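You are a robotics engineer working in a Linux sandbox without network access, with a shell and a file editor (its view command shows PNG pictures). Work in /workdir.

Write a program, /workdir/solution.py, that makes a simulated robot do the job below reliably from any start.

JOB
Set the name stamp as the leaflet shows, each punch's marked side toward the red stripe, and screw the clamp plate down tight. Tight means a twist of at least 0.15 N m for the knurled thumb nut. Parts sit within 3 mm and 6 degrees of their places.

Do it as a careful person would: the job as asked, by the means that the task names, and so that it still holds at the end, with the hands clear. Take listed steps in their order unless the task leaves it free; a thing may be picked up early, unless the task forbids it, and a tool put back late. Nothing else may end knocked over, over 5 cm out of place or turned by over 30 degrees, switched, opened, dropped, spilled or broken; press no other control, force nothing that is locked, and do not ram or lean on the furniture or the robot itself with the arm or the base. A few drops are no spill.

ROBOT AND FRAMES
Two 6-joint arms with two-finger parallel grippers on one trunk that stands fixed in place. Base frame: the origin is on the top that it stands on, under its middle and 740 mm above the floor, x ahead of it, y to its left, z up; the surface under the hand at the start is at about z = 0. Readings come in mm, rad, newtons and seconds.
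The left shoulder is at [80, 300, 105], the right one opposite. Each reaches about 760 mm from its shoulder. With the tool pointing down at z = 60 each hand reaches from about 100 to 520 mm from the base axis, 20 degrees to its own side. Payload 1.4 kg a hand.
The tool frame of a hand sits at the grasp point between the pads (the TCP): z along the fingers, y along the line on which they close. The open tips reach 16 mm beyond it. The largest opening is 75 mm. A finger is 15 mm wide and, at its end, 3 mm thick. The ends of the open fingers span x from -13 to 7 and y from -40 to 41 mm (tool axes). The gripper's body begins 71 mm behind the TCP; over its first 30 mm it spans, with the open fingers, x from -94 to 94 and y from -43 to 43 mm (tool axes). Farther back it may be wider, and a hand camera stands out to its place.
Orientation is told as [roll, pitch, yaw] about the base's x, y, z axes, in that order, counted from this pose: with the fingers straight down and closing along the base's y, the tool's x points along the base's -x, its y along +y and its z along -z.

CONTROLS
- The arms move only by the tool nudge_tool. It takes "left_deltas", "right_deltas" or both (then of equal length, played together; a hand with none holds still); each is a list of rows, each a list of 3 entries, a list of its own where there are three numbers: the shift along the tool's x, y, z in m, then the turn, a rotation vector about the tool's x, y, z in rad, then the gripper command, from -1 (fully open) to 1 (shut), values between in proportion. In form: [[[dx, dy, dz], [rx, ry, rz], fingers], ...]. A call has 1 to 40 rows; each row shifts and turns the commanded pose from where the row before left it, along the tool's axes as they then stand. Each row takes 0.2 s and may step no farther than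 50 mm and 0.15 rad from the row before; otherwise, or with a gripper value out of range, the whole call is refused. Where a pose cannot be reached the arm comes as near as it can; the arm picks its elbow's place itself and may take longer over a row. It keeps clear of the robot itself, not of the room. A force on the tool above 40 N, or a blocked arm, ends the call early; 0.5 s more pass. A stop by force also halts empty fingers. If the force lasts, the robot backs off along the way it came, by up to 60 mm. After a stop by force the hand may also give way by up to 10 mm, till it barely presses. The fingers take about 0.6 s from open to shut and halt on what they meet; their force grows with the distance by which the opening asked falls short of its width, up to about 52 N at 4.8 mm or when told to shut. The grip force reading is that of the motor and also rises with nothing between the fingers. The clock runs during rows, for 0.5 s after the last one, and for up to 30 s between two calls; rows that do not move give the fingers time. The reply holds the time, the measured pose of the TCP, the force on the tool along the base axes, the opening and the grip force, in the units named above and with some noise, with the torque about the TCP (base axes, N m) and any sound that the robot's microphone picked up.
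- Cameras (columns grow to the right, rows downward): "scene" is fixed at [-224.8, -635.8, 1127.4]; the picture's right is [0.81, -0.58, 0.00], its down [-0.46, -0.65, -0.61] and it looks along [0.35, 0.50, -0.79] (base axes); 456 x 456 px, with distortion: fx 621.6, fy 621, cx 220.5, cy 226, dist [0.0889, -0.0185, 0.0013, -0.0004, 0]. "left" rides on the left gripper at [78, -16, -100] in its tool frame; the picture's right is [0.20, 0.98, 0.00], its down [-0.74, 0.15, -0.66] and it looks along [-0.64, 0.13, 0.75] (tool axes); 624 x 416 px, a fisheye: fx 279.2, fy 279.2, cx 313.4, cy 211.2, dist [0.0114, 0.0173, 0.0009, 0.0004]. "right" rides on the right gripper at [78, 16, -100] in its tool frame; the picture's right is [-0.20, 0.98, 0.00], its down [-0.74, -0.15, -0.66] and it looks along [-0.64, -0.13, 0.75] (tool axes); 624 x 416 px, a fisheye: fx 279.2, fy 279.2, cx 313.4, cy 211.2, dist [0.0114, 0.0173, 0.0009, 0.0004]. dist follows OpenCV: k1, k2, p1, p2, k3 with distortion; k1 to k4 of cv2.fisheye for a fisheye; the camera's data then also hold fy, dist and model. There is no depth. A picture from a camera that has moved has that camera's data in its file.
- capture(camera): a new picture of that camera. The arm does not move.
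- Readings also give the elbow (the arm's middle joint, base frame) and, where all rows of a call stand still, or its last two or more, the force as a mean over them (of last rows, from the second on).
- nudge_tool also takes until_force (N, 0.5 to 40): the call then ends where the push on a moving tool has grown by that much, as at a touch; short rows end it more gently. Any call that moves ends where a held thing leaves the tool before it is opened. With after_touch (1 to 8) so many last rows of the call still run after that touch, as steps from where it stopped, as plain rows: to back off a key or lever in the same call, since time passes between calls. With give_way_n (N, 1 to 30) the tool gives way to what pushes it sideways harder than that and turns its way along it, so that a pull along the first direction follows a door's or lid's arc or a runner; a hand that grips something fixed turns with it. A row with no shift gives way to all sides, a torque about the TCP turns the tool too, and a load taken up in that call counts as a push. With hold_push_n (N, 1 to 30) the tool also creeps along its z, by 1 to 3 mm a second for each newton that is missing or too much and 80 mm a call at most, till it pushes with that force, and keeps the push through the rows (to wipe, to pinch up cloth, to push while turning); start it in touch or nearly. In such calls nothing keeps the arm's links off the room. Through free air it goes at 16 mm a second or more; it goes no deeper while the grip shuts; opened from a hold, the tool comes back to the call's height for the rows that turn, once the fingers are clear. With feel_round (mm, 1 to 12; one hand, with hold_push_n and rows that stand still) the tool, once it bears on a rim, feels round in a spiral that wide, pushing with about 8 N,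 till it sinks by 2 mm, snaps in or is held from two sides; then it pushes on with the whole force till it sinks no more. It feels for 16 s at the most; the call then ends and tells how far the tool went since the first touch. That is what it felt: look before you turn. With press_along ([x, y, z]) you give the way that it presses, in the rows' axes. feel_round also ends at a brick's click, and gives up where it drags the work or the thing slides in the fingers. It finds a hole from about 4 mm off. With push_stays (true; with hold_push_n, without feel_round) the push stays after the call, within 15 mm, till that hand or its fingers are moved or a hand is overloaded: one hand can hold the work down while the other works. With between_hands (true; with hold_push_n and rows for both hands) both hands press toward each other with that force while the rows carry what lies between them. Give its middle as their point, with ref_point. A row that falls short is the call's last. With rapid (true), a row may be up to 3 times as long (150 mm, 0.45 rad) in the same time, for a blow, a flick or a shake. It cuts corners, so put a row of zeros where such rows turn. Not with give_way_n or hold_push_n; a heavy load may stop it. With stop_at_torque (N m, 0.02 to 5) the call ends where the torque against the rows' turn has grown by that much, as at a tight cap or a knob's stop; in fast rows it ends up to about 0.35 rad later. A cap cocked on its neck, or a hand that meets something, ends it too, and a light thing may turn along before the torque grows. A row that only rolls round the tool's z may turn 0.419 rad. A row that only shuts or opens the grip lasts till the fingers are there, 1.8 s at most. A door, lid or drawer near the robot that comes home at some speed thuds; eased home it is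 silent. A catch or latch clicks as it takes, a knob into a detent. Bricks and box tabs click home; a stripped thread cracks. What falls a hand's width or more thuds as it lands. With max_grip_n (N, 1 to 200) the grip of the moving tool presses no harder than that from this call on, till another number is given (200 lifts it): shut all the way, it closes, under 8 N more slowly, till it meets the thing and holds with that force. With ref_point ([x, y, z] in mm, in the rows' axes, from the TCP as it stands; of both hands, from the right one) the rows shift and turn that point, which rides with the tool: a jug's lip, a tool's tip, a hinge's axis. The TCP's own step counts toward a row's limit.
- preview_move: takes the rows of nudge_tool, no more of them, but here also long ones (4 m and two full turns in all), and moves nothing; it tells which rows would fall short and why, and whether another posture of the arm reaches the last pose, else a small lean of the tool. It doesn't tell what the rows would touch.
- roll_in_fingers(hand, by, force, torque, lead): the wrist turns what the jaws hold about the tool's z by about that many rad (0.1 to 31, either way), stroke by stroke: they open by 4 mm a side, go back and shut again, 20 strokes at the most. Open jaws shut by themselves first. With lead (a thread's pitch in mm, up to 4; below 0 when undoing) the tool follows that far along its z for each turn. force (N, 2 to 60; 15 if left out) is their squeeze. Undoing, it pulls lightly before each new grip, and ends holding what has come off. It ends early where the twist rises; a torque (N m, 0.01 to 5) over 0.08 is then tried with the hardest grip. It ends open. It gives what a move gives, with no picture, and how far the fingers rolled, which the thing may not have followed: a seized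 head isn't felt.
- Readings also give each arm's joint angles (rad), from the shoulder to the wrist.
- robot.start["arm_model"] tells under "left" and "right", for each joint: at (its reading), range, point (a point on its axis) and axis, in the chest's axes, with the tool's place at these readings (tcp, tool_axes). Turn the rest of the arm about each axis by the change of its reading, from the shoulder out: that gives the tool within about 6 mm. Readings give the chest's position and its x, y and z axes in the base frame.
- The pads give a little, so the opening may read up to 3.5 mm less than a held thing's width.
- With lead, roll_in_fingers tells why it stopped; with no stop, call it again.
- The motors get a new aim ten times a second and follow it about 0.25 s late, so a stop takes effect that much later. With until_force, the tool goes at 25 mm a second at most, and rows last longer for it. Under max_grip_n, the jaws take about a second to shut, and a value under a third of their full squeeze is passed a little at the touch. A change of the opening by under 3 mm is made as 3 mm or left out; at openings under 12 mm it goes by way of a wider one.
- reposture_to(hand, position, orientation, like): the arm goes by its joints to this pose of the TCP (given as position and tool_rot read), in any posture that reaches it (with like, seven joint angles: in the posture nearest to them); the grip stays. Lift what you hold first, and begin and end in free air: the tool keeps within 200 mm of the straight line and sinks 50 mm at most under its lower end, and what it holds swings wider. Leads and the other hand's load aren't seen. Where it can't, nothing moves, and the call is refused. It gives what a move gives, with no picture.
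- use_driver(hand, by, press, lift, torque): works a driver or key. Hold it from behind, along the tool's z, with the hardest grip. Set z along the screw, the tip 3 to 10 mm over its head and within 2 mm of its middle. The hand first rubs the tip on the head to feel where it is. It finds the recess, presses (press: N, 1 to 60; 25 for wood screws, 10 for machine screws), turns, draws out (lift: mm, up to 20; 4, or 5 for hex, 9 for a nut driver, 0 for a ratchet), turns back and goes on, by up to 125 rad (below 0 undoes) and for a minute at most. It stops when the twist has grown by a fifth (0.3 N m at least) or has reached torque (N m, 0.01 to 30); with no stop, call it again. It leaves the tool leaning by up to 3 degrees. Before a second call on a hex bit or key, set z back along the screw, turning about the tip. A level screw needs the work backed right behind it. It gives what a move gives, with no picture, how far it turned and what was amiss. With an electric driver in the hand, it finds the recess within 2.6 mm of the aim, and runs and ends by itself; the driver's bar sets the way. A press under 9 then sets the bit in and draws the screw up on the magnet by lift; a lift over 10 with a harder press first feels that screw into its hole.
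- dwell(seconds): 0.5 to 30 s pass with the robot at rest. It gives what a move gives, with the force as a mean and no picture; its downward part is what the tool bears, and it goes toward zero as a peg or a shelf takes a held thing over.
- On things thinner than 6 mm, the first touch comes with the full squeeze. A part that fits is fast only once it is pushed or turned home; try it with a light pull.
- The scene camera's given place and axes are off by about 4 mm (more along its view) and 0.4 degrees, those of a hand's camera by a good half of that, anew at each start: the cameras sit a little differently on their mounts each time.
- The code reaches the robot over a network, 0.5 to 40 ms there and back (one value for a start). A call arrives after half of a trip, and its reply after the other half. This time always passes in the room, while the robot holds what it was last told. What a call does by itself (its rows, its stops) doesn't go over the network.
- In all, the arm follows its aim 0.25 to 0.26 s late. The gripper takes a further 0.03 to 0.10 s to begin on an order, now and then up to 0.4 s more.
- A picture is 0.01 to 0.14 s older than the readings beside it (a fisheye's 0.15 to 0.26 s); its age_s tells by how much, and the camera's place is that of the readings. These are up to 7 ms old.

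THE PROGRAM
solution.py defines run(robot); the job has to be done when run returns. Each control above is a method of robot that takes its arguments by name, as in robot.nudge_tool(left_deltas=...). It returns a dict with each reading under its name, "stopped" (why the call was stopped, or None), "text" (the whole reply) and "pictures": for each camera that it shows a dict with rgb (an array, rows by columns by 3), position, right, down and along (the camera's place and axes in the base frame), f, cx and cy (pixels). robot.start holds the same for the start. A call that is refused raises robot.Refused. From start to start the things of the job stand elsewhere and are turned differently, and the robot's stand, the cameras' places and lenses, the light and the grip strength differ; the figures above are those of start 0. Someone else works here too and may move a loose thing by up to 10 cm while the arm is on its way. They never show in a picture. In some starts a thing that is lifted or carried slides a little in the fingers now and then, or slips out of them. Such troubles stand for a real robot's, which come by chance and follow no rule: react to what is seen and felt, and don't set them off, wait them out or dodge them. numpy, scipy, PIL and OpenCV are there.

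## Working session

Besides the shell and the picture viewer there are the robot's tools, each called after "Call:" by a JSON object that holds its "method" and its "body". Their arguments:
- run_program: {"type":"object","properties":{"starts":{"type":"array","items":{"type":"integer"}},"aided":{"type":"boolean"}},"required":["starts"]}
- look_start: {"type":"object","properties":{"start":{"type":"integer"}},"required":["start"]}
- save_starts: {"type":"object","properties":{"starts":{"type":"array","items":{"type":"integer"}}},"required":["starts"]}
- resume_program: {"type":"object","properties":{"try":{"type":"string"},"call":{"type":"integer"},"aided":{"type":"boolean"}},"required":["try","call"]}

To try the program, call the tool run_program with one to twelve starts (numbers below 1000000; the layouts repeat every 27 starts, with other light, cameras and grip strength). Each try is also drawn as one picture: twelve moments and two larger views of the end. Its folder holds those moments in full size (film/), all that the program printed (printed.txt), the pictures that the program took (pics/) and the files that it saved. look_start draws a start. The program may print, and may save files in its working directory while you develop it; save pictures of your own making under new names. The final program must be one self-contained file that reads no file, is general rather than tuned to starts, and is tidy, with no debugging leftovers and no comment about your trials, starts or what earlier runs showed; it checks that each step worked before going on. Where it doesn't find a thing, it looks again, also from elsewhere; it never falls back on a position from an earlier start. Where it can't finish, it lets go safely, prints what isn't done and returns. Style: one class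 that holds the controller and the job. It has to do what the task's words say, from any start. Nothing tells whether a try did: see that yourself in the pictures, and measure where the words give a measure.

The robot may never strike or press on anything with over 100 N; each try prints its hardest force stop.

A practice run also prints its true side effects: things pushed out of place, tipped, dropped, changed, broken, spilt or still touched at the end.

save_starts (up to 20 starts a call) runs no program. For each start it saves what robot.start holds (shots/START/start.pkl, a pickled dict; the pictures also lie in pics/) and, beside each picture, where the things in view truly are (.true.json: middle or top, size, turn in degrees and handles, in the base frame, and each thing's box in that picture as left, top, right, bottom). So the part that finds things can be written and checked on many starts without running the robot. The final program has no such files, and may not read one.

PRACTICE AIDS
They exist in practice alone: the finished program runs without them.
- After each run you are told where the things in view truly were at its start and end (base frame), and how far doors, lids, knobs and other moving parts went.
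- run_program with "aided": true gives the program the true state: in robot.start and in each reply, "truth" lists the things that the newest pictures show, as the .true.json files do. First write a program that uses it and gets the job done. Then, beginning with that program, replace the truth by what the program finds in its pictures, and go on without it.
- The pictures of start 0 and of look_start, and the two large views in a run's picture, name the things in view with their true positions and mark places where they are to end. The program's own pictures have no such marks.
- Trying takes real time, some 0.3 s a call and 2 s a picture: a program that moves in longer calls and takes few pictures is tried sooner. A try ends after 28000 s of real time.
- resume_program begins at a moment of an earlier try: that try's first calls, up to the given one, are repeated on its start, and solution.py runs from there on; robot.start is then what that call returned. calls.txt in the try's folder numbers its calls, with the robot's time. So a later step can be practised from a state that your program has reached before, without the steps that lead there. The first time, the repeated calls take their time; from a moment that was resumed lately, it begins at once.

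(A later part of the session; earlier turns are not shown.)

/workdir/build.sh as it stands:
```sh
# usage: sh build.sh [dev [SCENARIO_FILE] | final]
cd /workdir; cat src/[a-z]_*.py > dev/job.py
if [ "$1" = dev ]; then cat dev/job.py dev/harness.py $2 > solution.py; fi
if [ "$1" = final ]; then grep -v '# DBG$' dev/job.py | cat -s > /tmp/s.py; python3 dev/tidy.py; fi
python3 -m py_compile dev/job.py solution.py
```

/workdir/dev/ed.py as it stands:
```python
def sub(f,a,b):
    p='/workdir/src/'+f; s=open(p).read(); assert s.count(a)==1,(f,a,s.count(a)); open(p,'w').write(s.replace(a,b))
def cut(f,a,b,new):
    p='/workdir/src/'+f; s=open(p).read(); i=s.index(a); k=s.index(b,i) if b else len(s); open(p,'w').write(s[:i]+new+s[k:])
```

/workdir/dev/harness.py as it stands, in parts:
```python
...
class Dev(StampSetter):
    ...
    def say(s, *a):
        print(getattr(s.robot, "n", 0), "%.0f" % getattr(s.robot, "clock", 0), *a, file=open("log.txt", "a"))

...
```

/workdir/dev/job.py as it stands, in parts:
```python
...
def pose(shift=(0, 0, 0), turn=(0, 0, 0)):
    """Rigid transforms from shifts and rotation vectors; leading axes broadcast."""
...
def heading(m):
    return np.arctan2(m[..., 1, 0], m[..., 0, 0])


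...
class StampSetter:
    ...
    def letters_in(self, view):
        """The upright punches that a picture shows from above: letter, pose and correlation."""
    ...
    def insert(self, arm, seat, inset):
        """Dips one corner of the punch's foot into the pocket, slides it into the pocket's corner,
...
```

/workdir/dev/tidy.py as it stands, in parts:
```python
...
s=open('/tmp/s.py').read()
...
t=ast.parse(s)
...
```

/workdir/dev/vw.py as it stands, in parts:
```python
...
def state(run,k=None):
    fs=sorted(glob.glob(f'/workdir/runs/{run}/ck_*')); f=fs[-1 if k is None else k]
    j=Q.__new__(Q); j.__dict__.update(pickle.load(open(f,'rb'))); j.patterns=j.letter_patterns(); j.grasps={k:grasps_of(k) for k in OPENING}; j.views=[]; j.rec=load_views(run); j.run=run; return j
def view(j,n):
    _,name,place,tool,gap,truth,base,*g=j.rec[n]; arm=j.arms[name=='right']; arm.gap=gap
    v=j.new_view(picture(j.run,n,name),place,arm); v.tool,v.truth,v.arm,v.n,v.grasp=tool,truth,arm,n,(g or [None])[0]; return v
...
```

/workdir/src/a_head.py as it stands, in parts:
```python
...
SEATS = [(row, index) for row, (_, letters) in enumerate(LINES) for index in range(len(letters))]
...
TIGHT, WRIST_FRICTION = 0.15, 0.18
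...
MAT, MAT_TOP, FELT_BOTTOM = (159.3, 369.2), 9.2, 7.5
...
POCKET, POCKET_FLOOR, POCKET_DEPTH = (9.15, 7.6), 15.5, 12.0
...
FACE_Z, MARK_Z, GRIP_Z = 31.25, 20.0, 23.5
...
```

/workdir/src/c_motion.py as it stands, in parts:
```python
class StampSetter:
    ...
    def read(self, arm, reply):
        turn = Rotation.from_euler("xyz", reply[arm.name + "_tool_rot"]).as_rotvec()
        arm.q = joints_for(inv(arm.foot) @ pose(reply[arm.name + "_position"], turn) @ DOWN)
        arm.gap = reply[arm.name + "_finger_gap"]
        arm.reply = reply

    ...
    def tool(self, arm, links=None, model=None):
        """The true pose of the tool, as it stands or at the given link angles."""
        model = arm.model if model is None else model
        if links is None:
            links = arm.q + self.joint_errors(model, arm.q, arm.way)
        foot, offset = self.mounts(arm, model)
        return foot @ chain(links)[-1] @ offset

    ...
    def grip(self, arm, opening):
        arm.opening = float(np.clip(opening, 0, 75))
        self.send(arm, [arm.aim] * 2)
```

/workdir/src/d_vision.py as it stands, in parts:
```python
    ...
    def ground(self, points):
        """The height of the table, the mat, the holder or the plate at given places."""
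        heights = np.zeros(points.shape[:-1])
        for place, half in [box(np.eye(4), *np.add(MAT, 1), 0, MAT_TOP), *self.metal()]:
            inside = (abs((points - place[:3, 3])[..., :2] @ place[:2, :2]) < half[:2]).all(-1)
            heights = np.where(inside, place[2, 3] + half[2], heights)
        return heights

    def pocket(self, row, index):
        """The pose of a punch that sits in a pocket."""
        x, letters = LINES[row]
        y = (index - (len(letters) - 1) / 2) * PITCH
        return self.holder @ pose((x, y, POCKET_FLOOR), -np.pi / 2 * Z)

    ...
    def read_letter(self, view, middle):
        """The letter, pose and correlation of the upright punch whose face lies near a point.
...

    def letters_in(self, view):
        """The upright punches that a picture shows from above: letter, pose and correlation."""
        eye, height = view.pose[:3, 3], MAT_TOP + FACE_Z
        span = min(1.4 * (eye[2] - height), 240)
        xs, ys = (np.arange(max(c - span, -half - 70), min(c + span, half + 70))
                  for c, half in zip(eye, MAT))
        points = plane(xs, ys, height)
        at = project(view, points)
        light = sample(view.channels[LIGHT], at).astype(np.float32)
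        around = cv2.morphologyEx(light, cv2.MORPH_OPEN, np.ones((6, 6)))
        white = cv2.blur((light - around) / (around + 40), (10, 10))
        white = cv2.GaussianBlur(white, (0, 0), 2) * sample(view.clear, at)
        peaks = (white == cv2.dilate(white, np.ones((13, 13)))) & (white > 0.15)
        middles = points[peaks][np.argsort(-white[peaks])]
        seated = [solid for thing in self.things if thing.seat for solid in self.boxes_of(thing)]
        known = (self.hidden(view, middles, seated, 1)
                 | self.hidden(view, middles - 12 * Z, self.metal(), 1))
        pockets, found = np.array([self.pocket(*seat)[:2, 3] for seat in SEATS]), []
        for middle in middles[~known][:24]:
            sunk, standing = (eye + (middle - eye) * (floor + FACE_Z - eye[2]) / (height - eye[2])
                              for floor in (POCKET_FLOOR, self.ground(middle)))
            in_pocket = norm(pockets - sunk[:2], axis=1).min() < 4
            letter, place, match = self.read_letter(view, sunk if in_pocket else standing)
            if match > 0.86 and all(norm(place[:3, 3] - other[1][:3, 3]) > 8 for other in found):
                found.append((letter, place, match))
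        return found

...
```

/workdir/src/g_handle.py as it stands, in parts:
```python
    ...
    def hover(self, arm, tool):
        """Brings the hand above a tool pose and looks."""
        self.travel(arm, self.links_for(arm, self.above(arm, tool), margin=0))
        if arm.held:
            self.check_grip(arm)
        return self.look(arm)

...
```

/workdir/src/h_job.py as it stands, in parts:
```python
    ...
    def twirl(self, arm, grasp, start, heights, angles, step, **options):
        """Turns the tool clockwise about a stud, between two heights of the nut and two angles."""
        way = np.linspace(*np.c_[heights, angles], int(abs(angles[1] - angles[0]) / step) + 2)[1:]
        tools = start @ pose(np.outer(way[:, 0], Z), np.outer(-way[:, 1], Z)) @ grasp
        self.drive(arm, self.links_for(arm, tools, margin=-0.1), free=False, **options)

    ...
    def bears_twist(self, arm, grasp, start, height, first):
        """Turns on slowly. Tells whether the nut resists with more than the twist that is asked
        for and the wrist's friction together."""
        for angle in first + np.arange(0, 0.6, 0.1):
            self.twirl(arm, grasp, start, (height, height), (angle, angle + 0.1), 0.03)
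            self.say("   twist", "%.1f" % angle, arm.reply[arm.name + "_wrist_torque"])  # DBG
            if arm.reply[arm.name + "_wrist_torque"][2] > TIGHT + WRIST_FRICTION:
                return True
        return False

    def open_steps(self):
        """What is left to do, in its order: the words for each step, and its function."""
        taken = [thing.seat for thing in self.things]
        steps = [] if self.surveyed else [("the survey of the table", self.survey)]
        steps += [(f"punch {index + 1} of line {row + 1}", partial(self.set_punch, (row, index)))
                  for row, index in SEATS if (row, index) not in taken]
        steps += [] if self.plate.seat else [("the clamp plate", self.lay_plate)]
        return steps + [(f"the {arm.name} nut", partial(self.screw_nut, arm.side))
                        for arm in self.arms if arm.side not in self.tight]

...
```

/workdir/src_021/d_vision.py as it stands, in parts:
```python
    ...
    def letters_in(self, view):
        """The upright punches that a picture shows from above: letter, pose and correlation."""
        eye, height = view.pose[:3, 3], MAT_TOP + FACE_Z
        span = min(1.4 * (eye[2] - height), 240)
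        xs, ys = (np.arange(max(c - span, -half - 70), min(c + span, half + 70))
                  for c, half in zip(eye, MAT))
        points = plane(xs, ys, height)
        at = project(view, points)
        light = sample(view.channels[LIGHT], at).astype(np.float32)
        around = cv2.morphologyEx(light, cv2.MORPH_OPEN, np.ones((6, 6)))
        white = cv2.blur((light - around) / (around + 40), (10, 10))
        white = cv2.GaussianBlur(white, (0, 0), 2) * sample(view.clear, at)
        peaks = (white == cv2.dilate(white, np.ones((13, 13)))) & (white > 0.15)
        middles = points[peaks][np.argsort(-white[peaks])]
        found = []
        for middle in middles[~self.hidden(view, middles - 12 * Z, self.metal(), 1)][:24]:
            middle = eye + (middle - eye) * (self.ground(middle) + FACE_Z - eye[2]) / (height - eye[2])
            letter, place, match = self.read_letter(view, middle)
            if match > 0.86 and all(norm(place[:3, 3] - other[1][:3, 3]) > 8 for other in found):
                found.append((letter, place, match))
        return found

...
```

Call:
{"method": "run_program", "body": {"starts": [96,81,82,86,88,93,97,104,107], "aided": true}}

```text
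start 96: the program ran to its end; ended at 1502 s after 776 calls; force stops 0; side effects: none; picture: runs/030_start96/film.png
truly, at the start (base frame, mm): letter punch middle [226.0, -211.0, 25.0], turned -122.0 degrees; letter punch middle [497.0, 178.0, 25.0], turned 152.0 degrees; letter punch middle [186.0, 227.0, 25.0], turned 98.0 degrees; letter punch middle [478.0, 87.0, 25.0], turned 159.0 degrees; letter punch middle [237.0, -305.0, 25.0], turned -104.0 degrees; letter punch middle [301.0, 216.0, 25.0], turned -5.0 degrees; letter punch middle [388.0, -319.0, 25.0], turned 7.0 degrees; letter punch middle [394.0, 308.0, 25.0], turned -144.0 degrees; letter punch middle [317.0, 28.0, 25.0], turned 55.0 degrees; letter punch middle [210.0, 326.0, 25.0], turned 24.0 degrees; letter punch middle [462.0, 213.0, 25.0], turned 61.0 degrees; letter punch middle [162.0, -279.0, 8.0], turned 145.0 degrees; letter punch middle [498.0, -131.0, 25.0], turned -175.0 degrees; clamp plate middle [260.0, 50.0, 22.0], turned -90.0 degrees; knurled thumb nut middle [443.0, 21.0, 14.0], turned 66.0 degrees; knurled thumb nut middle [436.0, 123.0, 14.0], turned -11.0 degrees
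truly, at the end (base frame, mm): letter punch middle [390.0, -16.0, 31.0], turned -90.0 degrees; letter punch middle [390.0, 3.0, 31.0], turned -90.0 degrees; letter punch middle [390.0, 22.0, 31.0], turned -89.0 degrees; letter punch middle [390.0, 41.0, 31.0], turned -90.0 degrees; letter punch middle [360.0, 51.0, 31.0], turned -90.0 degrees; letter punch middle [390.0, 79.0, 31.0], turned -90.0 degrees; letter punch middle [390.0, 98.0, 31.0], turned -90.0 degrees; letter punch middle [390.0, 117.0, 31.0], turned -90.0 degrees; letter punch middle [360.0, 13.0, 31.0], turned -90.0 degrees; letter punch middle [360.0, 32.0, 31.0], turned -90.0 degrees; letter punch middle [390.0, 60.0, 31.0], turned -90.0 degrees; letter punch middle [360.0, 89.0, 31.0], turned -90.0 degrees; letter punch middle [360.0, 70.0, 31.0], turned -91.0 degrees; clamp plate middle [375.0, 51.0, 30.0], turned -90.0 degrees; knurled thumb nut middle [375.0, -61.0, 38.0], turned 128.0 degrees; knurled thumb nut middle [375.0, 163.0, 38.0], turned -4.0 degrees
Trouble with punch 3 of line 1: the punch is no longer where it was seen.
Trouble with punch 7 of line 1: stopped in row 9 (left hand): the held thing left the tool; the commanded pose is now the measured one.
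Trouble with punch 8 of line 1: the punch has slid in the fingers.
Trouble with punch 5 of line 2: stopped in row 9 (left hand): the held thing left the tool; the commanded pose is now the measured one.

start 81: the program ran to its end; ended at 1154 s after 613 calls; force stops 0; side effects: none; picture: runs/030_start81/film.png
truly, at the start (base frame, mm): letter punch middle [223.0, -336.0, 25.0], turned -54.0 degrees; letter punch middle [398.0, 201.0, 25.0], turned -53.0 degrees; letter punch middle [160.0, 103.0, 16.0], turned -21.0 degrees; letter punch middle [318.0, 99.0, 25.0], turned 90.0 degrees; letter punch middle [342.0, 156.0, 25.0], turned 174.0 degrees; letter punch middle [493.0, -276.0, 25.0], turned 100.0 degrees; letter punch middle [437.0, 258.0, 25.0], turned -17.0 degrees; letter punch middle [444.0, 96.0, 25.0], turned 41.0 degrees; letter punch middle [236.0, 225.0, 25.0], turned 177.0 degrees; letter punch middle [477.0, -12.0, 25.0], turned -133.0 degrees; letter punch middle [165.0, -53.0, 16.0], turned -60.0 degrees; letter punch middle [442.0, 15.0, 25.0], turned -61.0 degrees; clamp plate middle [260.0, 0.0, 22.0], turned -90.0 degrees; knurled thumb nut middle [488.0, 32.0, 14.0], turned 168.0 degrees; knurled thumb nut middle [467.0, -143.0, 14.0], turned 55.0 degrees; spare punch middle [326.0, -276.0, 25.0], turned -85.0 degrees
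truly, at the end (base frame, mm): letter punch middle [390.0, -66.0, 31.0], turned -90.0 degrees; letter punch middle [390.0, -47.0, 31.0], turned -90.0 degrees; letter punch middle [390.0, -28.0, 31.0], turned -90.0 degrees; letter punch middle [360.0, -19.0, 31.0], turned -90.0 degrees; letter punch middle [360.0, 0.0, 31.0], turned -90.0 degrees; letter punch middle [360.0, 38.0, 31.0], turned -90.0 degrees; letter punch middle [390.0, 48.0, 31.0], turned -90.0 degrees; letter punch middle [390.0, 67.0, 31.0], turned -90.0 degrees; letter punch middle [360.0, -38.0, 31.0], turned -90.0 degrees; letter punch middle [390.0, -9.0, 31.0], turned -90.0 degrees; letter punch middle [390.0, 9.0, 31.0], turned -90.0 degrees; letter punch middle [390.0, 28.0, 31.0], turned -90.0 degrees; letter punch middle [360.0, 19.0, 31.0], turned -90.0 degrees; clamp plate middle [375.0, 0.0, 30.0], turned -90.0 degrees; knurled thumb nut middle [375.0, 112.0, 38.0], turned 159.0 degrees; knurled thumb nut middle [375.0, -112.0, 38.0], turned -106.0 degrees

start 82: the program ran to its end; ended at 1060 s after 548 calls; force stops 0; side effects: none; picture: runs/030_start82/film.png
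truly, at the start (base frame, mm): letter punch middle [184.0, -231.0, 25.0], turned 152.0 degrees; letter punch middle [267.0, 23.0, 25.0], turned -75.0 degrees; letter punch middle [118.0, 195.0, 16.0], turned -99.0 degrees; letter punch middle [390.0, 223.0, 25.0], turned -118.0 degrees; letter punch middle [158.0, 16.0, 25.0], turned -155.0 degrees; letter punch middle [266.0, 123.0, 25.0], turned -116.0 degrees; letter punch middle [347.0, -215.0, 25.0], turned 158.0 degrees; letter punch middle [340.0, 395.0, 25.0], turned 104.0 degrees; letter punch middle [389.0, -51.0, 25.0], turned -162.0 degrees; letter punch middle [240.0, 458.0, 25.0], turned 69.0 degrees; letter punch middle [397.0, 115.0, 25.0], turned -47.0 degrees; letter punch middle [179.0, -79.0, 25.0], turned -161.0 degrees; letter punch middle [398.0, -110.0, 25.0], turned 76.0 degrees; clamp plate middle [210.0, 100.0, 22.0], turned -90.0 degrees; knurled thumb nut middle [428.0, 273.0, 14.0], turned 11.0 degrees; knurled thumb nut middle [403.0, 63.0, 14.0], turned -179.0 degrees
truly, at the end (base frame, mm): letter punch middle [340.0, 34.0, 31.0], turned -90.0 degrees; letter punch middle [340.0, 53.0, 31.0], turned -90.0 degrees; letter punch middle [340.0, 72.0, 31.0], turned -90.0 degrees; letter punch middle [310.0, 82.0, 31.0], turned -90.0 degrees; letter punch middle [310.0, 101.0, 31.0], turned -90.0 degrees; letter punch middle [341.0, 129.0, 31.0], turned -90.0 degrees; letter punch middle [341.0, 148.0, 31.0], turned -90.0 degrees; letter punch middle [341.0, 167.0, 31.0], turned -90.0 degrees; letter punch middle [310.0, 63.0, 31.0], turned -90.0 degrees; letter punch middle [340.0, 91.0, 31.0], turned -90.0 degrees; letter punch middle [340.0, 110.0, 31.0], turned -90.0 degrees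; letter punch middle [311.0, 119.0, 31.0], turned -89.0 degrees; letter punch middle [311.0, 138.0, 31.0], turned -90.0 degrees; clamp plate middle [325.0, 101.0, 30.0], turned -90.0 degrees; knurled thumb nut middle [326.0, 212.0, 38.0], turned -169.0 degrees; knurled thumb nut middle [325.0, -12.0, 38.0], turned 163.0 degrees

start 86: the program ran to its end; ended at 1289 s after 636 calls; force stops 0; side effects: none; picture: runs/030_start86/film.png
truly, at the start (base frame, mm): letter punch middle [273.0, -303.0, 25.0], turned 136.0 degrees; letter punch middle [497.0, 277.0, 25.0], turned -146.0 degrees; letter punch middle [188.0, 40.0, 25.0], turned 15.0 degrees; letter punch middle [432.0, 57.0, 25.0], turned -131.0 degrees; letter punch middle [194.0, -96.0, 25.0], turned 67.0 degrees; letter punch middle [470.0, 42.0, 25.0], turned -44.0 degrees; letter punch middle [419.0, -206.0, 25.0], turned -115.0 degrees; letter punch middle [373.0, 334.0, 25.0], turned 35.0 degrees; letter punch middle [504.0, -157.0, 25.0], turned -28.0 degrees; letter punch middle [237.0, 359.0, 25.0], turned -112.0 degrees; letter punch middle [400.0, 250.0, 25.0], turned -129.0 degrees; letter punch middle [255.0, -179.0, 25.0], turned -39.0 degrees; letter punch middle [478.0, -83.0, 25.0], turned -27.0 degrees; clamp plate middle [260.0, 50.0, 22.0], turned -90.0 degrees; knurled thumb nut middle [479.0, 87.0, 14.0], turned -168.0 degrees; knurled thumb nut middle [465.0, -39.0, 14.0], turned -2.0 degrees
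truly, at the end (base frame, mm): letter punch middle [390.0, -16.0, 31.0], turned -90.0 degrees; letter punch middle [390.0, 3.0, 31.0], turned -90.0 degrees; letter punch middle [390.0, 22.0, 31.0], turned -90.0 degrees; letter punch middle [390.0, 41.0, 31.0], turned -90.0 degrees; letter punch middle [360.0, 50.0, 31.0], turned -90.0 degrees; letter punch middle [390.0, 78.0, 31.0], turned -90.0 degrees; letter punch middle [390.0, 97.0, 31.0], turned -89.0 degrees; letter punch middle [390.0, 60.0, 31.0], turned -90.0 degrees; letter punch middle [360.0, 12.0, 31.0], turned -90.0 degrees; letter punch middle [360.0, 31.0, 31.0], turned -90.0 degrees; letter punch middle [390.0, 117.0, 31.0], turned -90.0 degrees; letter punch middle [360.0, 69.0, 31.0], turned -90.0 degrees; letter punch middle [360.0, 88.0, 31.0], turned -90.0 degrees; clamp plate middle [374.0, 50.0, 30.0], turned -90.0 degrees; knurled thumb nut middle [375.0, -62.0, 38.0], turned -174.0 degrees; knurled thumb nut middle [375.0, 162.0, 38.0], turned 60.0 degrees
Trouble with the left nut: the nut is no longer where it was seen.

start 88: the program ran to its end; ended at 1175 s after 584 calls; force stops 0; side effects: none; picture: runs/030_start88/film.png
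truly, at the start (base frame, mm): letter punch middle [149.0, -125.0, 25.0], turned 90.0 degrees; letter punch middle [398.0, 219.0, 25.0], turned -132.0 degrees; letter punch middle [196.0, 186.0, 25.0], turned -180.0 degrees; letter punch middle [449.0, 121.0, 25.0], turned -110.0 degrees; letter punch middle [121.0, 113.0, 16.0], turned -53.0 degrees; letter punch middle [353.0, 226.0, 25.0], turned -74.0 degrees; letter punch middle [358.0, -328.0, 25.0], turned 24.0 degrees; letter punch middle [351.0, 292.0, 25.0], turned 74.0 degrees; letter punch middle [357.0, -204.0, 25.0], turned 112.0 degrees; letter punch middle [155.0, 169.0, 25.0], turned 48.0 degrees; letter punch middle [355.0, 160.0, 25.0], turned 8.0 degrees; letter punch middle [181.0, -225.0, 25.0], turned 106.0 degrees; letter punch middle [435.0, -230.0, 25.0], turned -56.0 degrees; clamp plate middle [210.0, 0.0, 22.0], turned -90.0 degrees; knurled thumb nut middle [403.0, 123.0, 14.0], turned -81.0 degrees; knurled thumb nut middle [389.0, -126.0, 14.0], turned 56.0 degrees
truly, at the end (base frame, mm): letter punch middle [340.0, -66.0, 31.0], turned -90.0 degrees; letter punch middle [340.0, -47.0, 31.0], turned -90.0 degrees; letter punch middle [340.0, -29.0, 31.0], turned -90.0 degrees; letter punch middle [340.0, -10.0, 31.0], turned -90.0 degrees; letter punch middle [340.0, 10.0, 31.0], turned -90.0 degrees; letter punch middle [310.0, 19.0, 31.0], turned -90.0 degrees; letter punch middle [340.0, 48.0, 31.0], turned -90.0 degrees; letter punch middle [340.0, 67.0, 31.0], turned -91.0 degrees; letter punch middle [310.0, -37.0, 31.0], turned -90.0 degrees; letter punch middle [310.0, -19.0, 31.0], turned -90.0 degrees; letter punch middle [310.0, 0.0, 31.0], turned -90.0 degrees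; letter punch middle [340.0, 29.0, 31.0], turned -90.0 degrees; letter punch middle [310.0, 38.0, 31.0], turned -90.0 degrees; clamp plate middle [325.0, 1.0, 30.0], turned -90.0 degrees; knurled thumb nut middle [325.0, 112.0, 38.0], turned 104.0 degrees; knurled thumb nut middle [325.0, -112.0, 38.0], turned -111.0 degrees
Trouble with punch 7 of line 1: stopped in row 9 (right hand): the held thing left the tool; the commanded pose is now the measured one.

start 93: the program ran to its end; ended at 1065 s after 558 calls; force stops 0; side effects: none; picture: runs/030_start93/film.png
truly, at the start (base frame, mm): letter punch middle [143.0, -161.0, 25.0], turned -23.0 degrees; letter punch middle [261.0, 16.0, 25.0], turned -29.0 degrees; letter punch middle [115.0, 24.0, 16.0], turned -31.0 degrees; letter punch middle [390.0, 270.0, 25.0], turned 34.0 degrees; letter punch middle [152.0, -198.0, 25.0], turned -75.0 degrees; letter punch middle [385.0, -5.0, 25.0], turned 28.0 degrees; letter punch middle [350.0, -292.0, 25.0], turned 14.0 degrees; letter punch middle [443.0, 285.0, 25.0], turned 137.0 degrees; letter punch middle [314.0, -164.0, 25.0], turned 7.0 degrees; letter punch middle [149.0, 92.0, 25.0], turned -126.0 degrees; letter punch middle [435.0, 158.0, 25.0], turned 90.0 degrees; letter punch middle [232.0, -285.0, 25.0], turned 32.0 degrees; letter punch middle [398.0, 70.0, 25.0], turned -30.0 degrees; clamp plate middle [210.0, 50.0, 22.0], turned -90.0 degrees; knurled thumb nut middle [402.0, 219.0, 14.0], turned -79.0 degrees; knurled thumb nut middle [426.0, -23.0, 14.0], turned 173.0 degrees
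truly, at the end (base frame, mm): letter punch middle [339.0, -17.0, 31.0], turned -90.0 degrees; letter punch middle [339.0, 3.0, 31.0], turned -90.0 degrees; letter punch middle [339.0, 22.0, 31.0], turned -90.0 degrees; letter punch middle [310.0, 31.0, 31.0], turned -90.0 degrees; letter punch middle [339.0, 60.0, 31.0], turned -90.0 degrees; letter punch middle [310.0, 69.0, 31.0], turned -89.0 degrees; letter punch middle [340.0, 98.0, 31.0], turned -89.0 degrees; letter punch middle [309.0, 50.0, 31.0], turned -90.0 degrees; letter punch middle [309.0, 12.0, 31.0], turned -90.0 degrees; letter punch middle [339.0, 41.0, 31.0], turned -90.0 degrees; letter punch middle [339.0, 117.0, 31.0], turned -90.0 degrees; letter punch middle [310.0, 88.0, 31.0], turned -90.0 degrees; letter punch middle [339.0, 79.0, 31.0], turned -89.0 degrees; clamp plate middle [324.0, 51.0, 30.0], turned -90.0 degrees; knurled thumb nut middle [325.0, 162.0, 38.0], turned -102.0 degrees; knurled thumb nut middle [325.0, -62.0, 38.0], turned 16.0 degrees

start 97: the program ran to its end; ended at 1137 s after 592 calls; force stops 0; side effects: none; picture: runs/030_start97/film.png
truly, at the start (base frame, mm): letter punch middle [233.0, -216.0, 25.0], turned -122.0 degrees; letter punch middle [315.0, 195.0, 25.0], turned -152.0 degrees; letter punch middle [170.0, 299.0, 16.0], turned 118.0 degrees; letter punch middle [460.0, 190.0, 25.0], turned 32.0 degrees; letter punch middle [173.0, 99.0, 16.0], turned -89.0 degrees; letter punch middle [464.0, 86.0, 25.0], turned -1.0 degrees; letter punch middle [467.0, -282.0, 25.0], turned 167.0 degrees; letter punch middle [378.0, 293.0, 25.0], turned 145.0 degrees; letter punch middle [449.0, -32.0, 25.0], turned -14.0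 degrees; letter punch middle [211.0, 337.0, 25.0], turned 96.0 degrees; letter punch middle [466.0, 121.0, 25.0], turned 114.0 degrees; letter punch middle [167.0, 61.0, 16.0], turned -4.0 degrees; letter punch middle [498.0, 20.0, 25.0], turned 71.0 degrees; clamp plate middle [260.0, 50.0, 22.0], turned -90.0 degrees; knurled thumb nut middle [421.0, 239.0, 14.0], turned 7.0 degrees; knurled thumb nut middle [489.0, -150.0, 14.0], turned -3.0 degrees
truly, at the end (base frame, mm): letter punch middle [390.0, -16.0, 31.0], turned -90.0 degrees; letter punch middle [390.0, 3.0, 31.0], turned -90.0 degrees; letter punch middle [390.0, 22.0, 31.0], turned -90.0 degrees; letter punch middle [390.0, 41.0, 31.0], turned -90.0 degrees; letter punch middle [390.0, 60.0, 31.0], turned -90.0 degrees; letter punch middle [390.0, 79.0, 31.0], turned -91.0 degrees; letter punch middle [390.0, 98.0, 31.0], turned -91.0 degrees; letter punch middle [391.0, 117.0, 31.0], turned -91.0 degrees; letter punch middle [360.0, 12.0, 31.0], turned -90.0 degrees; letter punch middle [360.0, 31.0, 31.0], turned -90.0 degrees; letter punch middle [360.0, 51.0, 31.0], turned -90.0 degrees; letter punch middle [360.0, 70.0, 31.0], turned -91.0 degrees; letter punch middle [360.0, 88.0, 31.0], turned -90.0 degrees; clamp plate middle [375.0, 50.0, 30.0], turned -90.0 degrees; knurled thumb nut middle [376.0, 162.0, 38.0], turned -17.0 degrees; knurled thumb nut middle [375.0, -62.0, 38.0], turned -148.0 degrees

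start 104: the program ran to its end; ended at 1144 s after 600 calls; force stops 0; side effects: none; picture: runs/030_start104/film.png
truly, at the start (base frame, mm): letter punch middle [224.0, -215.0, 25.0], turned 169.0 degrees; letter punch middle [365.0, 162.0, 25.0], turned -126.0 degrees; letter punch middle [162.0, -51.0, 16.0], turned -67.0 degrees; letter punch middle [501.0, 39.0, 25.0], turned -59.0 degrees; letter punch middle [205.0, -373.0, 25.0], turned 57.0 degrees; letter punch middle [438.0, -98.0, 25.0], turned -3.0 degrees; letter punch middle [436.0, -308.0, 25.0], turned 47.0 degrees; letter punch middle [408.0, 204.0, 25.0], turned -127.0 degrees; letter punch middle [502.0, -278.0, 25.0], turned 38.0 degrees; letter punch middle [264.0, 262.0, 25.0], turned 87.0 degrees; letter punch middle [314.0, -37.0, 25.0], turned 74.0 degrees; letter punch middle [285.0, -358.0, 25.0], turned -40.0 degrees; letter punch middle [427.0, -183.0, 25.0], turned 179.0 degrees; clamp plate middle [260.0, -50.0, 22.0], turned -90.0 degrees; knurled thumb nut middle [466.0, 178.0, 14.0], turned 41.0 degrees; knurled thumb nut middle [477.0, -160.0, 14.0], turned -153.0 degrees
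truly, at the end (base frame, mm): letter punch middle [390.0, -117.0, 31.0], turned -89.0 degrees; letter punch middle [390.0, -97.0, 31.0], turned -90.0 degrees; letter punch middle [389.0, -78.0, 31.0], turned -90.0 degrees; letter punch middle [390.0, -60.0, 31.0], turned -91.0 degrees; letter punch middle [360.0, -50.0, 31.0], turned -90.0 degrees; letter punch middle [360.0, -12.0, 31.0], turned -90.0 degrees; letter punch middle [390.0, -3.0, 31.0], turned -90.0 degrees; letter punch middle [390.0, -40.0, 31.0], turned -90.0 degrees; letter punch middle [360.0, -88.0, 31.0], turned -91.0 degrees; letter punch middle [360.0, -69.0, 31.0], turned -89.0 degrees; letter punch middle [390.0, 16.0, 31.0], turned -91.0 degrees; letter punch middle [360.0, -31.0, 31.0], turned -90.0 degrees; letter punch middle [390.0, -22.0, 31.0], turned -89.0 degrees; clamp plate middle [375.0, -51.0, 30.0], turned -90.0 degrees; knurled thumb nut middle [375.0, 62.0, 38.0], turned 28.0 degrees; knurled thumb nut middle [374.0, -162.0, 38.0], turned 41.0 degrees

start 107: the program ran to its end; ended at 1278 s after 643 calls; force stops 0; side effects: none; picture: runs/030_start107/film.png
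truly, at the start (base frame, mm): letter punch middle [114.0, -48.0, 16.0], turned 17.0 degrees; letter punch middle [433.0, 212.0, 25.0], turned -23.0 degrees; letter punch middle [202.0, 367.0, 25.0], turned -134.0 degrees; letter punch middle [294.0, 232.0, 25.0], turned 179.0 degrees; letter punch middle [210.0, -280.0, 25.0], turned -49.0 degrees; letter punch middle [323.0, 208.0, 25.0], turned 11.0 degrees; letter punch middle [296.0, -343.0, 25.0], turned -106.0 degrees; letter punch middle [359.0, 238.0, 25.0], turned 117.0 degrees; letter punch middle [372.0, -188.0, 25.0], turned 98.0 degrees; letter punch middle [147.0, 206.0, 25.0], turned 77.0 degrees; letter punch middle [408.0, 131.0, 25.0], turned -45.0 degrees; letter punch middle [203.0, -401.0, 8.0], turned -14.0 degrees; letter punch middle [446.0, -210.0, 25.0], turned -51.0 degrees; clamp plate middle [210.0, 0.0, 22.0], turned -90.0 degrees; knurled thumb nut middle [395.0, 200.0, 14.0], turned 90.0 degrees; knurled thumb nut middle [406.0, 21.0, 14.0], turned 81.0 degrees
truly, at the end (base frame, mm): letter punch middle [341.0, -28.0, 31.0], turned -90.0 degrees; letter punch middle [341.0, -9.0, 31.0], turned -90.0 degrees; letter punch middle [311.0, 1.0, 31.0], turned -91.0 degrees; letter punch middle [341.0, 29.0, 31.0], turned -90.0 degrees; letter punch middle [341.0, 48.0, 31.0], turned -90.0 degrees; letter punch middle [341.0, 67.0, 31.0], turned -90.0 degrees; letter punch middle [311.0, -38.0, 31.0], turned -90.0 degrees; letter punch middle [311.0, -18.0, 31.0], turned -90.0 degrees; letter punch middle [341.0, 10.0, 31.0], turned -90.0 degrees; letter punch middle [311.0, 39.0, 31.0], turned -90.0 degrees; letter punch middle [311.0, 19.0, 31.0], turned -90.0 degrees; clamp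 plate middle [326.0, 1.0, 30.0], turned -91.0 degrees; knurled thumb nut middle [326.0, 112.0, 38.0], turned 78.0 degrees; knurled thumb nut middle [326.0, -112.0, 38.0], turned -88.0 degrees; spare punch middle [276.0, -276.0, 25.0], turned -85.0 degrees; spare punch middle [276.0, -228.0, 25.0], turned -93.0 degrees
```

```bash
cd /workdir && cat > dev/anom.py <<'EOF'
import sys,glob,re,collections
for d in sorted(glob.glob('/workdir/runs/%s_start*'%sys.argv[1])):
    L=open(d+'/log.txt').read().split('\n'); c=collections.Counter(); out=[]
    for l in L:
        w=l.split()
        if len(w)<3: continue
        if w[2]=='down' and float(re.findall(r'-?\d+\.\d*',l)[2])>-7.5: out.append(l)
        if any(k in l for k in ('TROUBLE','held up','slid','UNSURE','rescue','barred','out of reach','Traceback','sound','heard')): out.append(l)
        if w[2] in('over','pulled','laid','put'): c[w[2]+('_stud' if w[3]=='stud' else '')]+=1
        if w[2]=='twist': c['tw']+=1
    print(d.split('/')[-1],dict(c),L[-2])
    for l in out: print('     ',l[:150])
EOF
python3 dev/anom.py 030
```

```text
030_start104 {'over': 13, 'put': 7, 'laid': 1, 'over_stud': 2, 'pulled': 2, 'tw': 3} 600 1144 END real 1196 cpu 89
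      315 601   rescue A [-139.86 -323.05   31.2 ] 14.2 right 310.0228350317527 -20.0 0.0 17.98030314533914
      539 1025   !! right hand out of reach, approached as far as the arm can: row 1 (row 1: the arm can't take that pose from this posture; short by 0.0 mm
030_start107 {'over': 13, 'put': 9, 'laid': 1, 'over_stud': 2, 'pulled': 2, 'tw': 2} 643 1278 END real 1342 cpu 100
030_start81 {'put': 5, 'over': 13, 'laid': 1, 'over_stud': 2, 'pulled': 2, 'tw': 4} 613 1154 END real 1168 cpu 76
030_start82 {'over': 13, 'put': 3, 'laid': 1, 'over_stud': 2, 'pulled': 2, 'tw': 2} 548 1060 END real 1046 cpu 61
030_start86 {'over': 13, 'put': 8, 'laid': 1, 'over_stud': 2, 'pulled': 2, 'tw': 2} 636 1289 END real 1336 cpu 126
      281 548   !! right hand out of reach, approached as far as the arm can: row 1 (row 1: the arm can't take that pose from this posture; short by 0.0 mm 
      403 772   !! right hand out of reach, approached as far as the arm can: row 1 (row 1: the arm can't take that pose from this posture; short by 0.0 mm 
      460 913 TROUBLE the left nut the nut is no longer where it was seen
030_start88 {'put': 4, 'over': 13, 'laid': 1, 'over_stud': 2, 'pulled': 2, 'tw': 3} 584 1175 END real 1213 cpu 87
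      244 497 TROUBLE punch 7 of line 1 stopped in row 9 (right hand): the held thing left the tool; the commanded pose is now the measured one
030_start93 {'over': 13, 'put': 4, 'laid': 1, 'over_stud': 2, 'pulled': 2, 'tw': 3} 558 1065 END real 1063 cpu 65
      471 894   !! left hand out of reach, approached as far as the arm can: row 1 (row 1: the arm can't take that pose from this posture; short by 0.0 mm a
030_start96 {'over': 13, 'put': 12, 'laid': 1, 'over_stud': 2, 'pulled': 2, 'tw': 2} 776 1502 END real 1545 cpu 125
      124 251 TROUBLE punch 3 of line 1 the punch is no longer where it was seen
      275 538 TROUBLE punch 7 of line 1 stopped in row 9 (left hand): the held thing left the tool; the commanded pose is now the measured one
      387 741    slid [  0.98   0.93 -12.6 ] 0.48
      387 741 TROUBLE punch 8 of line 1 the punch has slid in the fingers
      532 1026 TROUBLE punch 5 of line 2 stopped in row 9 (left hand): the held thing left the tool; the commanded pose is now the measured one
030_start97 {'over': 13, 'put': 6, 'laid': 1, 'over_stud': 2, 'pulled': 2, 'tw': 2} 592 1137 END real 1194 cpu 77
```

```bash
cd /workdir && grep -B4 -A4 "out of reach" runs/030_start{104,86,93}/log.txt -h | cut -c1-230; grep -B3 -A8 "TROUBLE punch 3" runs/030_start96/log.txt | cut -c1-230;  grep -B3 -A8 "TROUBLE" runs/027_start90/log.txt | cut -c1-230; grep -h twist runs/030*/log.txt
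```

```text
534 1012    over stud [ 0.1   0.47 45.5 ]
535 1014    on stud [ 0.28  0.08 41.12]
536 1022    turned [ 0.58  1.62 40.06]
537 1023    pulled [-0.04  2.13 40.47] 24.2
539 1025   !! right hand out of reach, approached as far as the arm can: row 1 (row 1: the arm can't take that pose from this posture; short by 0.0 mm and 0.052 rad)
546 1040    regrip 40.3 [-0.15  0.04 41.38]
548 1044    stroke 4.12 [ 1.54 -0.18 40.45] [-0.02, -0.37, 0.1] 24.2
551 1050    regrip 39.5 [-0.36 -0.01 40.69]
553 1055    stroke 4.12 [ 1.25  0.05 39.81] [0.07, -0.36, 0.11] 24.5
--
277 541    dipped [ 3.49  3.37 -1.98] [  9.86 -11.78  -0.05]
278 542    cornered [-0.53 -0.75 -3.53] [  9.68 -11.91   0.07]
279 546    upright [-0.09 -1.63 -6.3 ] [-0.53 -0.14  0.02]
280 547    down [ -0.17  -1.03 -11.3 ] [-0.29  0.29  0.17]
281 548   !! right hand out of reach, approached as far as the arm can: row 1 (row 1: the arm can't take that pose from this posture; short by 0.0 mm and 0.052 rad)
282 550 == punch 2 of line 2 real 504 cpu 47 MB 346
282 550   plan R [-108.  309.] 20.8 left 5.0 0.0 -> [-16. 172.] [0. 0. 1.] 1 1
289 561    measure letter R [-0.33 -0.79  0.    0.    0.   -0.43] 0.96
292 566    at grasp [ 0.71 -0.19  1.   -0.01 -0.12 -0.23]
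--
399 764    dipped [ 3.75  2.4  -1.45] [  9.65 -12.29  -0.05]
400 766    cornered [ 0.17 -2.76 -4.28] [  9.66 -11.96   0.02]
401 769    upright [-0.36 -2.99 -7.68] [-0.6  -0.35  0.17]
402 770    down [ -1.08  -2.54 -10.74] [-0.3   0.21  0.36]
403 772   !! right hand out of reach, approached as far as the arm can: row 1 (row 1: the arm can't take that pose from this posture; short by 0.0 mm and 0.052 rad)
404 774 == the clamp plate real 695 cpu 60 MB 346
411 784    measure letter R [ 0.15 -0.25  0.    0.    0.    1.24] 0.97
411 784    measure letter V [ 0.17 -0.57  0.    0.    0.    1.65] 0.97
411 784    measure letter H [ 0.15 -0.32  0.    0.    0.    1.02] 0.97
--
467 889    regrip 33.5 [-1.   -1.14 33.92]
469 891    twist 0.8 [0.08, -0.01, 0.21]
470 893    twist 0.9 [-0.04, 0.13, 0.53]
470 893    stroke 0.97 [-0.05 -0.52 33.7 ] [-0.04, 0.13, 0.53] 24.0
471 894   !! left hand out of reach, approached as far as the arm can: row 1 (row 1: the arm can't take that pose from this posture; short by 0.0 mm and 0.087 rad)
471 894 == the right nut real 852 cpu 62 MB 338
471 894   plan nut [131. -73.] 6.4 direct right 0.0 0.0
478 905    measure outline nut None [0.27 0.54 0.   0.   0.   0.  ] 0.78
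484 914    at grasp [-0.74  0.31  0.3   0.02  0.04 -0.06]
119 240 == punch 3 of line 1 real 235 cpu 29 MB 354
119 240   plan V [-155.  182.] 17.6 left 15.0 0.0 -> [ -84. -172.] [0. 0. 1.] 1 1
124 251    measure letter V [ 0.87 -7.04  0.    0.    0.   20.94] 0.06
124 251 TROUBLE punch 3 of line 1 the punch is no longer where it was seen
124 251 == punch 3 of line 1 real 243 cpu 31 MB 354
134 269 strays punch []
134 269 strays nut []
134 269 things R(-135,276) A(117,163) S(-44,166) A(-108,-355) K(-19,-276) H(43,-369) L(-19,-228) E(-19,-180) B(-28,-22) S(153,-181) R(133,37) A(49,258) punch~(-167,-328) nut(91,73) nut(98,-29) V(-159,177)
134 269   plan V [-159.  177.] 19.7 left 15.0 0.0 -> [ -84. -172.] [0. 0. 1.] 1 1
138 274    measure letter V [-0.04  0.04  0.    0.    0.   -1.35] 0.98
140 278    at grasp [-0.09 -0.37 -0.76  0.04 -0.    0.07]
141 279    holds 11.1 [-0.36 -0.11 -0.47  0.04 -0.06  0.07]
135 269   plan V [-151.  -75.] 19.1 right 5.0 0.0 -> [  36. -176.] [0. 0. 1.] 1 1
135 269   plan V [-160.  -61.] 19.1 right 5.0 0.0 -> [  44. -236.] [0. 0. 1.] 1 1
140 283    measure letter V [  8.76  -0.78   0.     0.     0.   -10.78] 0.07
140 283 TROUBLE punch 3 of line 1 the punch is no longer where it was seen
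140 283 == punch 3 of line 1 real 257 cpu 37 MB 351
148 292 strays punch []
148 292 strays nut []
148 292 things R(-134,198) A(10,294) S(-37,200) S(-110,-338) L(-19,-228) K(-19,-276) E(-19,-180) S(1,155) A(-157,50) B(157,-113) R(155,-27) H(35,-339) A(128,36) V(-151,-75) nut(91,225) nut(108,-155)
148 292   plan V [-151.  -75.] 4.5 direct right 10.0 0.0
151 297    measure letter V [ 0.14 -0.1   0.    0.    0.   -0.95] 0.98
154 302    at grasp [ 0.35  0.7  -0.21 -0.25  0.07 -0.03]
155 303    holds 10.9 [-0.9   0.27 -0.28  0.02 -0.32 -0.14]
518 981    twist 0.8 [-0.04, -0.23, 0.36]
594 1132    twist 0.8 [0.11, 0.01, 0.32]
595 1134    twist 0.9 [0.13, 0.03, 0.66]
561 1104    twist 0.8 [0.14, -0.02, 0.5]
638 1267    twist 0.8 [-0.07, -0.2, 0.59]
526 984    twist 0.8 [0.13, 0.15, 0.33]
606 1140    twist 0.8 [0.11, 0.01, 0.32]
607 1142    twist 0.9 [0.11, 0.0, 0.31]
608 1144    twist 1.0 [0.0, 0.06, 0.61]
461 895    twist 0.8 [0.29, 0.03, 0.68]
543 1049    twist 0.8 [0.22, -0.05, 0.56]
538 1074    twist 0.8 [0.21, 0.05, 0.54]
631 1278    twist 0.8 [-0.15, 0.02, 0.53]
502 1016    twist 0.8 [0.14, -0.06, 0.26]
503 1017    twist 0.9 [-0.08, 0.05, 0.58]
579 1164    twist 0.8 [-0.06, -0.09, 0.47]
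469 891    twist 0.8 [0.08, -0.01, 0.21]
470 893    twist 0.9 [-0.04, 0.13, 0.53]
553 1054    twist 0.8 [-0.05, -0.1, 0.38]
691 1328    twist 0.8 [-0.04, -0.01, 0.35]
771 1491    twist 0.8 [0.16, 0.04, 0.66]
510 964    twist 0.8 [0.19, 0.04, 0.53]
587 1126    twist 0.8 [0.21, 0.01, 0.52]
```

```bash
cd /workdir && tail -32 runs/030_start81/log.txt | cut -c1-150; for s in 104 96; do grep -B7 -A2 "twist 0.8 .*0.3[0-9]\]" runs/030_start$s/log.txt | cut -c1-150; done
```

```text
540 1004    holds 24.4 [-0.29 -0.61 -0.57  0.13  0.    0.08]
548 1021    over stud [ 0.97  0.09 46.35]
549 1022    on stud [-0.61 -0.39 40.46]
550 1030    turned [ 0.34  0.03 39.68]
551 1031    pulled [-0.28  0.47 40.13] 24.4
559 1047    regrip 40.3 [-0.16 -0.98 40.36]
561 1052    stroke 4.07 [ 0.27 -0.66 38.71] [-0.05, -0.11, 0.08] 24.6
563 1056    regrip 39.5 [ 0.46 -0.59 40.47]
565 1063    stroke 4.08 [-0.52  0.38 39.45] [0.2, -0.47, 0.08] 24.4
567 1067    regrip 38.7 [-0.45  0.62 39.5 ]
569 1072    stroke 4.07 [-0.2   0.16 38.45] [0.05, -0.34, 0.09] 24.4
572 1077    regrip 37.9 [-0.03 -0.48 39.86]
574 1082    stroke 4.07 [-0.17 -0.43 38.84] [0.11, -0.42, 0.08] 24.6
577 1087    regrip 37.1 [-0.15 -0.67 38.46]
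579 1092    stroke 4.07 [-0.17 -0.57 37.83] [0.08, -0.45, 0.04] 24.4
581 1096    regrip 36.2 [ 0.1   0.37 38.38]
583 1101    stroke 4.07 [-0.22 -0.21 36.96] [0.09, -0.4, 0.08] 24.6
586 1106    regrip 35.4 [-0.79 -1.25 35.63]
588 1112    stroke 4.08 [ 0.23 -0.59 34.87] [-0.12, -0.07, 0.06] 24.8
591 1117    regrip 34.6 [ 0.79  0.56 34.51]
593 1122    stroke 4.08 [-0.65  0.6  34.  ] [0.05, -0.36, 0.05] 24.6
597 1128    regrip 33.8 [ 1.28  0.85 33.72]
599 1132   !! stopped in row 13 (right hand): the torque grew by the amount asked; the commanded pose is now the measured one
599 1132     stopped in row 13 (right hand): the torque grew by the amount asked; the commanded pose is now the measured one
599 1132    stroke 3.10 [-2.23 -0.07 33.12] [-0.15, 0.02, -0.58] 24.6
604 1138    regrip 33.5 [ 0.92 -0.47 32.6 ]
606 1140    twist 0.8 [0.11, 0.01, 0.32]
607 1142    twist 0.9 [0.11, 0.0, 0.31]
608 1144    twist 1.0 [0.0, 0.06, 0.61]
608 1144    stroke 1.05 [ 1.01 -0.94 32.97] [0.0, 0.06, 0.61] 24.2
609 1145 == clearing the hands real 1162 cpu 75 MB 356
613 1154 END real 1168 cpu 76
503 955    regrip 34.6 [ 0.08  0.08 35.15]
505 961    stroke 4.07 [ 0.73  0.26 33.34] [-0.38, -0.11, 0.06] 24.8
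508 966    regrip 33.8 [ 0.76 -0.08 34.58]
510 971   !! stopped in row 15 (left hand): the torque grew by the amount asked; the commanded pose is now the measured one
510 971     stopped in row 15 (left hand): the torque grew by the amount asked; the commanded pose is now the measured one
510 971    stroke 3.70 [-0.5   1.09 32.28] [0.35, 0.23, -0.28] 24.2
516 978    regrip 33.5 [-0.59 -1.69 34.73]
518 981    twist 0.8 [-0.04, -0.23, 0.36]
518 981    stroke 0.89 [ 0.64 -0.5  35.3 ] [-0.04, -0.23, 0.36] 24.8
519 982 == the right nut real 953 cpu 86 MB 347
--
581 1111    regrip 34.6 [ 0.19 -0.15 35.83]
583 1116    stroke 4.12 [ 0.76  0.36 34.92] [0.04, -0.41, 0.14] 24.8
586 1121    regrip 33.7 [-0.63  0.77 35.65]
588 1125   !! stopped in row 10 (right hand): the torque grew by the amount asked; the commanded pose is now the measured one
588 1125     stopped in row 10 (right hand): the torque grew by the amount asked; the commanded pose is now the measured one
588 1125    stroke 2.48 [ 0.19  1.68 34.74] [-0.15, -0.02, -0.62] 24.2
592 1130    regrip 33.5 [-0.23 -0.29 33.45]
594 1132    twist 0.8 [0.11, 0.01, 0.32]
595 1134    twist 0.9 [0.13, 0.03, 0.66]
595 1134    stroke 0.97 [ 0.21 -0.63 33.12] [0.13, 0.03, 0.66] 24.2
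678 1306    regrip 34.6 [-0.49 -0.22 35.61]
680 1312    stroke 4.13 [-0.07  0.42 35.01] [-0.28, -0.25, 0.09] 24.1
683 1317    regrip 33.7 [-0.77  0.01 33.63]
685 1321   !! stopped in row 12 (left hand): the torque grew by the amount asked; the commanded pose is now the measured one
685 1321     stopped in row 12 (left hand): the torque grew by the amount asked; the commanded pose is now the measured one
685 1321    stroke 3.01 [-1.03  1.06 32.23] [-0.09, 0.42, -0.36] 24.1
689 1326    regrip 33.5 [ 1.32 -0.11 33.63]
691 1328    twist 0.8 [-0.04, -0.01, 0.35]
691 1328    stroke 0.90 [ 0.41 -1.11 34.  ] [-0.04, -0.01, 0.35] 24.1
692 1330 == the right nut real 1314 cpu 121 MB 354
```

```bash
cd /workdir && cat > /tmp/a.py <<'EOF'
import sys; sys.path.insert(0,'dev')
from vw import *
for run,p in (('030_start96',(-157,180)),('027_start90',(-155,-68))):
  j=state(run,1); print([(t.letter,t.pose[:3,3],t.match) for t in j.things if norm(t.pose[:2,3]-p)<25]); j.things=[]
  for n in [n for n in j.rec if n<62]:
    v=view(j,n)
    r=[(l,P[:3,3].round(1),round(heading(P)*57.3),round(float(m),2)) for l,P,m in j.letters_in(v) if norm(P[:2,3]-p)<25]
    if r: print(n,r,v.pose[:3,3])
EOF
python3 /tmp/a.py
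```

```text
[('V', array([-154.53,  181.7 ,    0.  ]), np.float64(0.9780399245225246))]
24 [('V', array([-159.1,  177. ,    9.2]), 98, 0.95)] [-120.19   38.35  207.11]
41 [('V', array([-154.5,  181.7,    0. ]), 98, 0.98)] [-230.42  103.2   188.41]
[('V', array([-151.12,  -74.94,    9.2 ]), np.float64(0.9822702228302108)), ('V', array([-159.56,  -60.86,    9.2 ]), np.float64(0.9349605732484179))]
28 [('V', array([-151.6,  -75.3,    9.2]), -146, 0.94)] [ 85.42 -34.69 213.03]
30 [('V', array([-151. ,  -75. ,    9.2]), -147, 0.97)] [-82.67  99.21 210.72]
32 [('V', array([-150.8,  -74.9,    9.2]), -149, 0.96)] [  9.12  96.84 212.08]
34 [('V', array([-150.9,  -75.5,    9.2]), -146, 0.96)] [-132.08 -262.37  184.57]
37 [('V', array([-159.6,  -60.9,    9.2]), -149, 0.93), ('V', array([-151.1,  -74.9,    9.2]), -146, 0.98)] [-237.74   73.25  184.82]
53 [('V', array([-151. ,  -75.3,    9.2]), -147, 0.98)] [-193.43 -228.65  185.48]
```

```bash
cd /workdir && cat > /tmp/t6.py <<'EOF'
import sys; sys.path.insert(0,'dev')
from ed import *
A,B,C,D,E,F,G,H='a_head.py','b_geometry.py','c_motion.py','d_vision.py','e_room.py','f_search.py','g_handle.py','h_job.py'
cut(D,'''        pockets, found = np.array(''','''            if match > 0.86 and''','''        found = []
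        for middle in middles[~known][:24]:
            letter, place, match = self.read_letter(view, self.face_toward(eye, middle))
''')
sub(D,'''    def letters_in(self, view):
''','''    def face_toward(self, eye, point):
        """Where the face of an upright punch lies that the eye sees in the direction of a point."""
        def at(floor):
            return eye + (point - eye) * (floor + FACE_Z - eye[2]) / (point[2] - eye[2])

        if any(norm((self.pocket(*seat)[:3, 3] - at(POCKET_FLOOR))[:2]) < 4 for seat in SEATS):
            return at(POCKET_FLOOR)
        return at(self.ground(at(MAT_TOP)) or min(self.ground(at(0)), MAT_TOP))

    def letters_in(self, view):
''')
cut(H,'''        for angle in first + np.arange(0, 0.6, 0.1):''','''    def open_steps''','''        borne = 0.0
        for angle in first + np.arange(0, 0.6, 0.1):
            self.twirl(arm, grasp, start, (height, height), (angle, angle + 0.1), 0.03)
            self.say("   twist", "%.1f" % angle, arm.reply[arm.name + "_wrist_torque"])  # DBG
            borne = max(borne, arm.reply[arm.name + "_wrist_torque"][2] - WRIST_FRICTION)
            if borne > TIGHT + 0.1:
                break
        return borne > TIGHT

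''')
EOF
python3 /tmp/t6.py && sh build.sh final && python3 /tmp/a.py | head -3 && cat > dev/sc4.py <<'EOF'


class Sabotage(Dev):
    """drops the plate at various places, with all punches seated"""
    done = 0
    spots = SPOTS

    def fetch(s, kind, letter, finish):
        arm = super().fetch(kind, letter, finish)
        if kind == "plate" and s.done < len(s.spots):
            xy = s.spots[s.done]
            s.done += 1
            s.hover(arm, pose(np.r_[xy - arm.held.pose[:2, 3], 0]) @ s.tool(arm))
            s.say("SABOTAGE", arm.held.kind, arm.held.pose[:3, 3])
            s.grip(arm, 75)
            s.troubles = 0
            raise RuntimeError("sabotage")
        return arm

    def open_steps(s):
        return [t for t in super().open_steps() if "nut" not in t[0]]


Scenario, LIMIT = Sabotage, 3000
EOF
ls runs/030_start82 runs/030_start93 runs/030_start97 | grep ck_14
```

```text
1939 lines
[('V', array([-154.53,  181.7 ,    0.  ]), np.float64(0.9780399245225246))]
24 [('V', array([-159.1,  177. ,    9.2]), 98, 0.95)] [-120.19   38.35  207.11]
41 [('V', array([-159.1,  177.1,    9.2]), 98, 0.99)] [-230.42  103.2   188.41]
ck_14_366.pkl
ck_14_367.pkl
ck_14_410.pkl
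```

```bash
cd /workdir && cat > dev/sc4.py <<'EOF'


class Sabotage(Dev):
    """drops the plate at various places, with all punches seated"""
    done = 0

    def fetch(s, kind, letter, finish):
        arm = super().fetch(kind, letter, finish)
        if kind == "plate" and s.done < 3:
            r = np.random.default_rng(int(abs(s.robot.start["left_position"][0]) * 10) + s.done)
            xy = np.array([[-55, -22, 12][s.done] + r.uniform(-17, 17), r.uniform(-15, 15)])
            s.done += 1
            s.hover(arm, pose(np.r_[xy - arm.held.pose[:2, 3], 0]) @ s.tool(arm))
            s.say("SABOTAGE", arm.held.kind, arm.held.pose[:3, 3])
            s.grip(arm, 75)
            s.troubles = 0
            raise RuntimeError("sabotage")
        return arm


Scenario, LIMIT = Sabotage, 2600
EOF
sh build.sh dev dev/sc4.py
```

```text
(no output)
```

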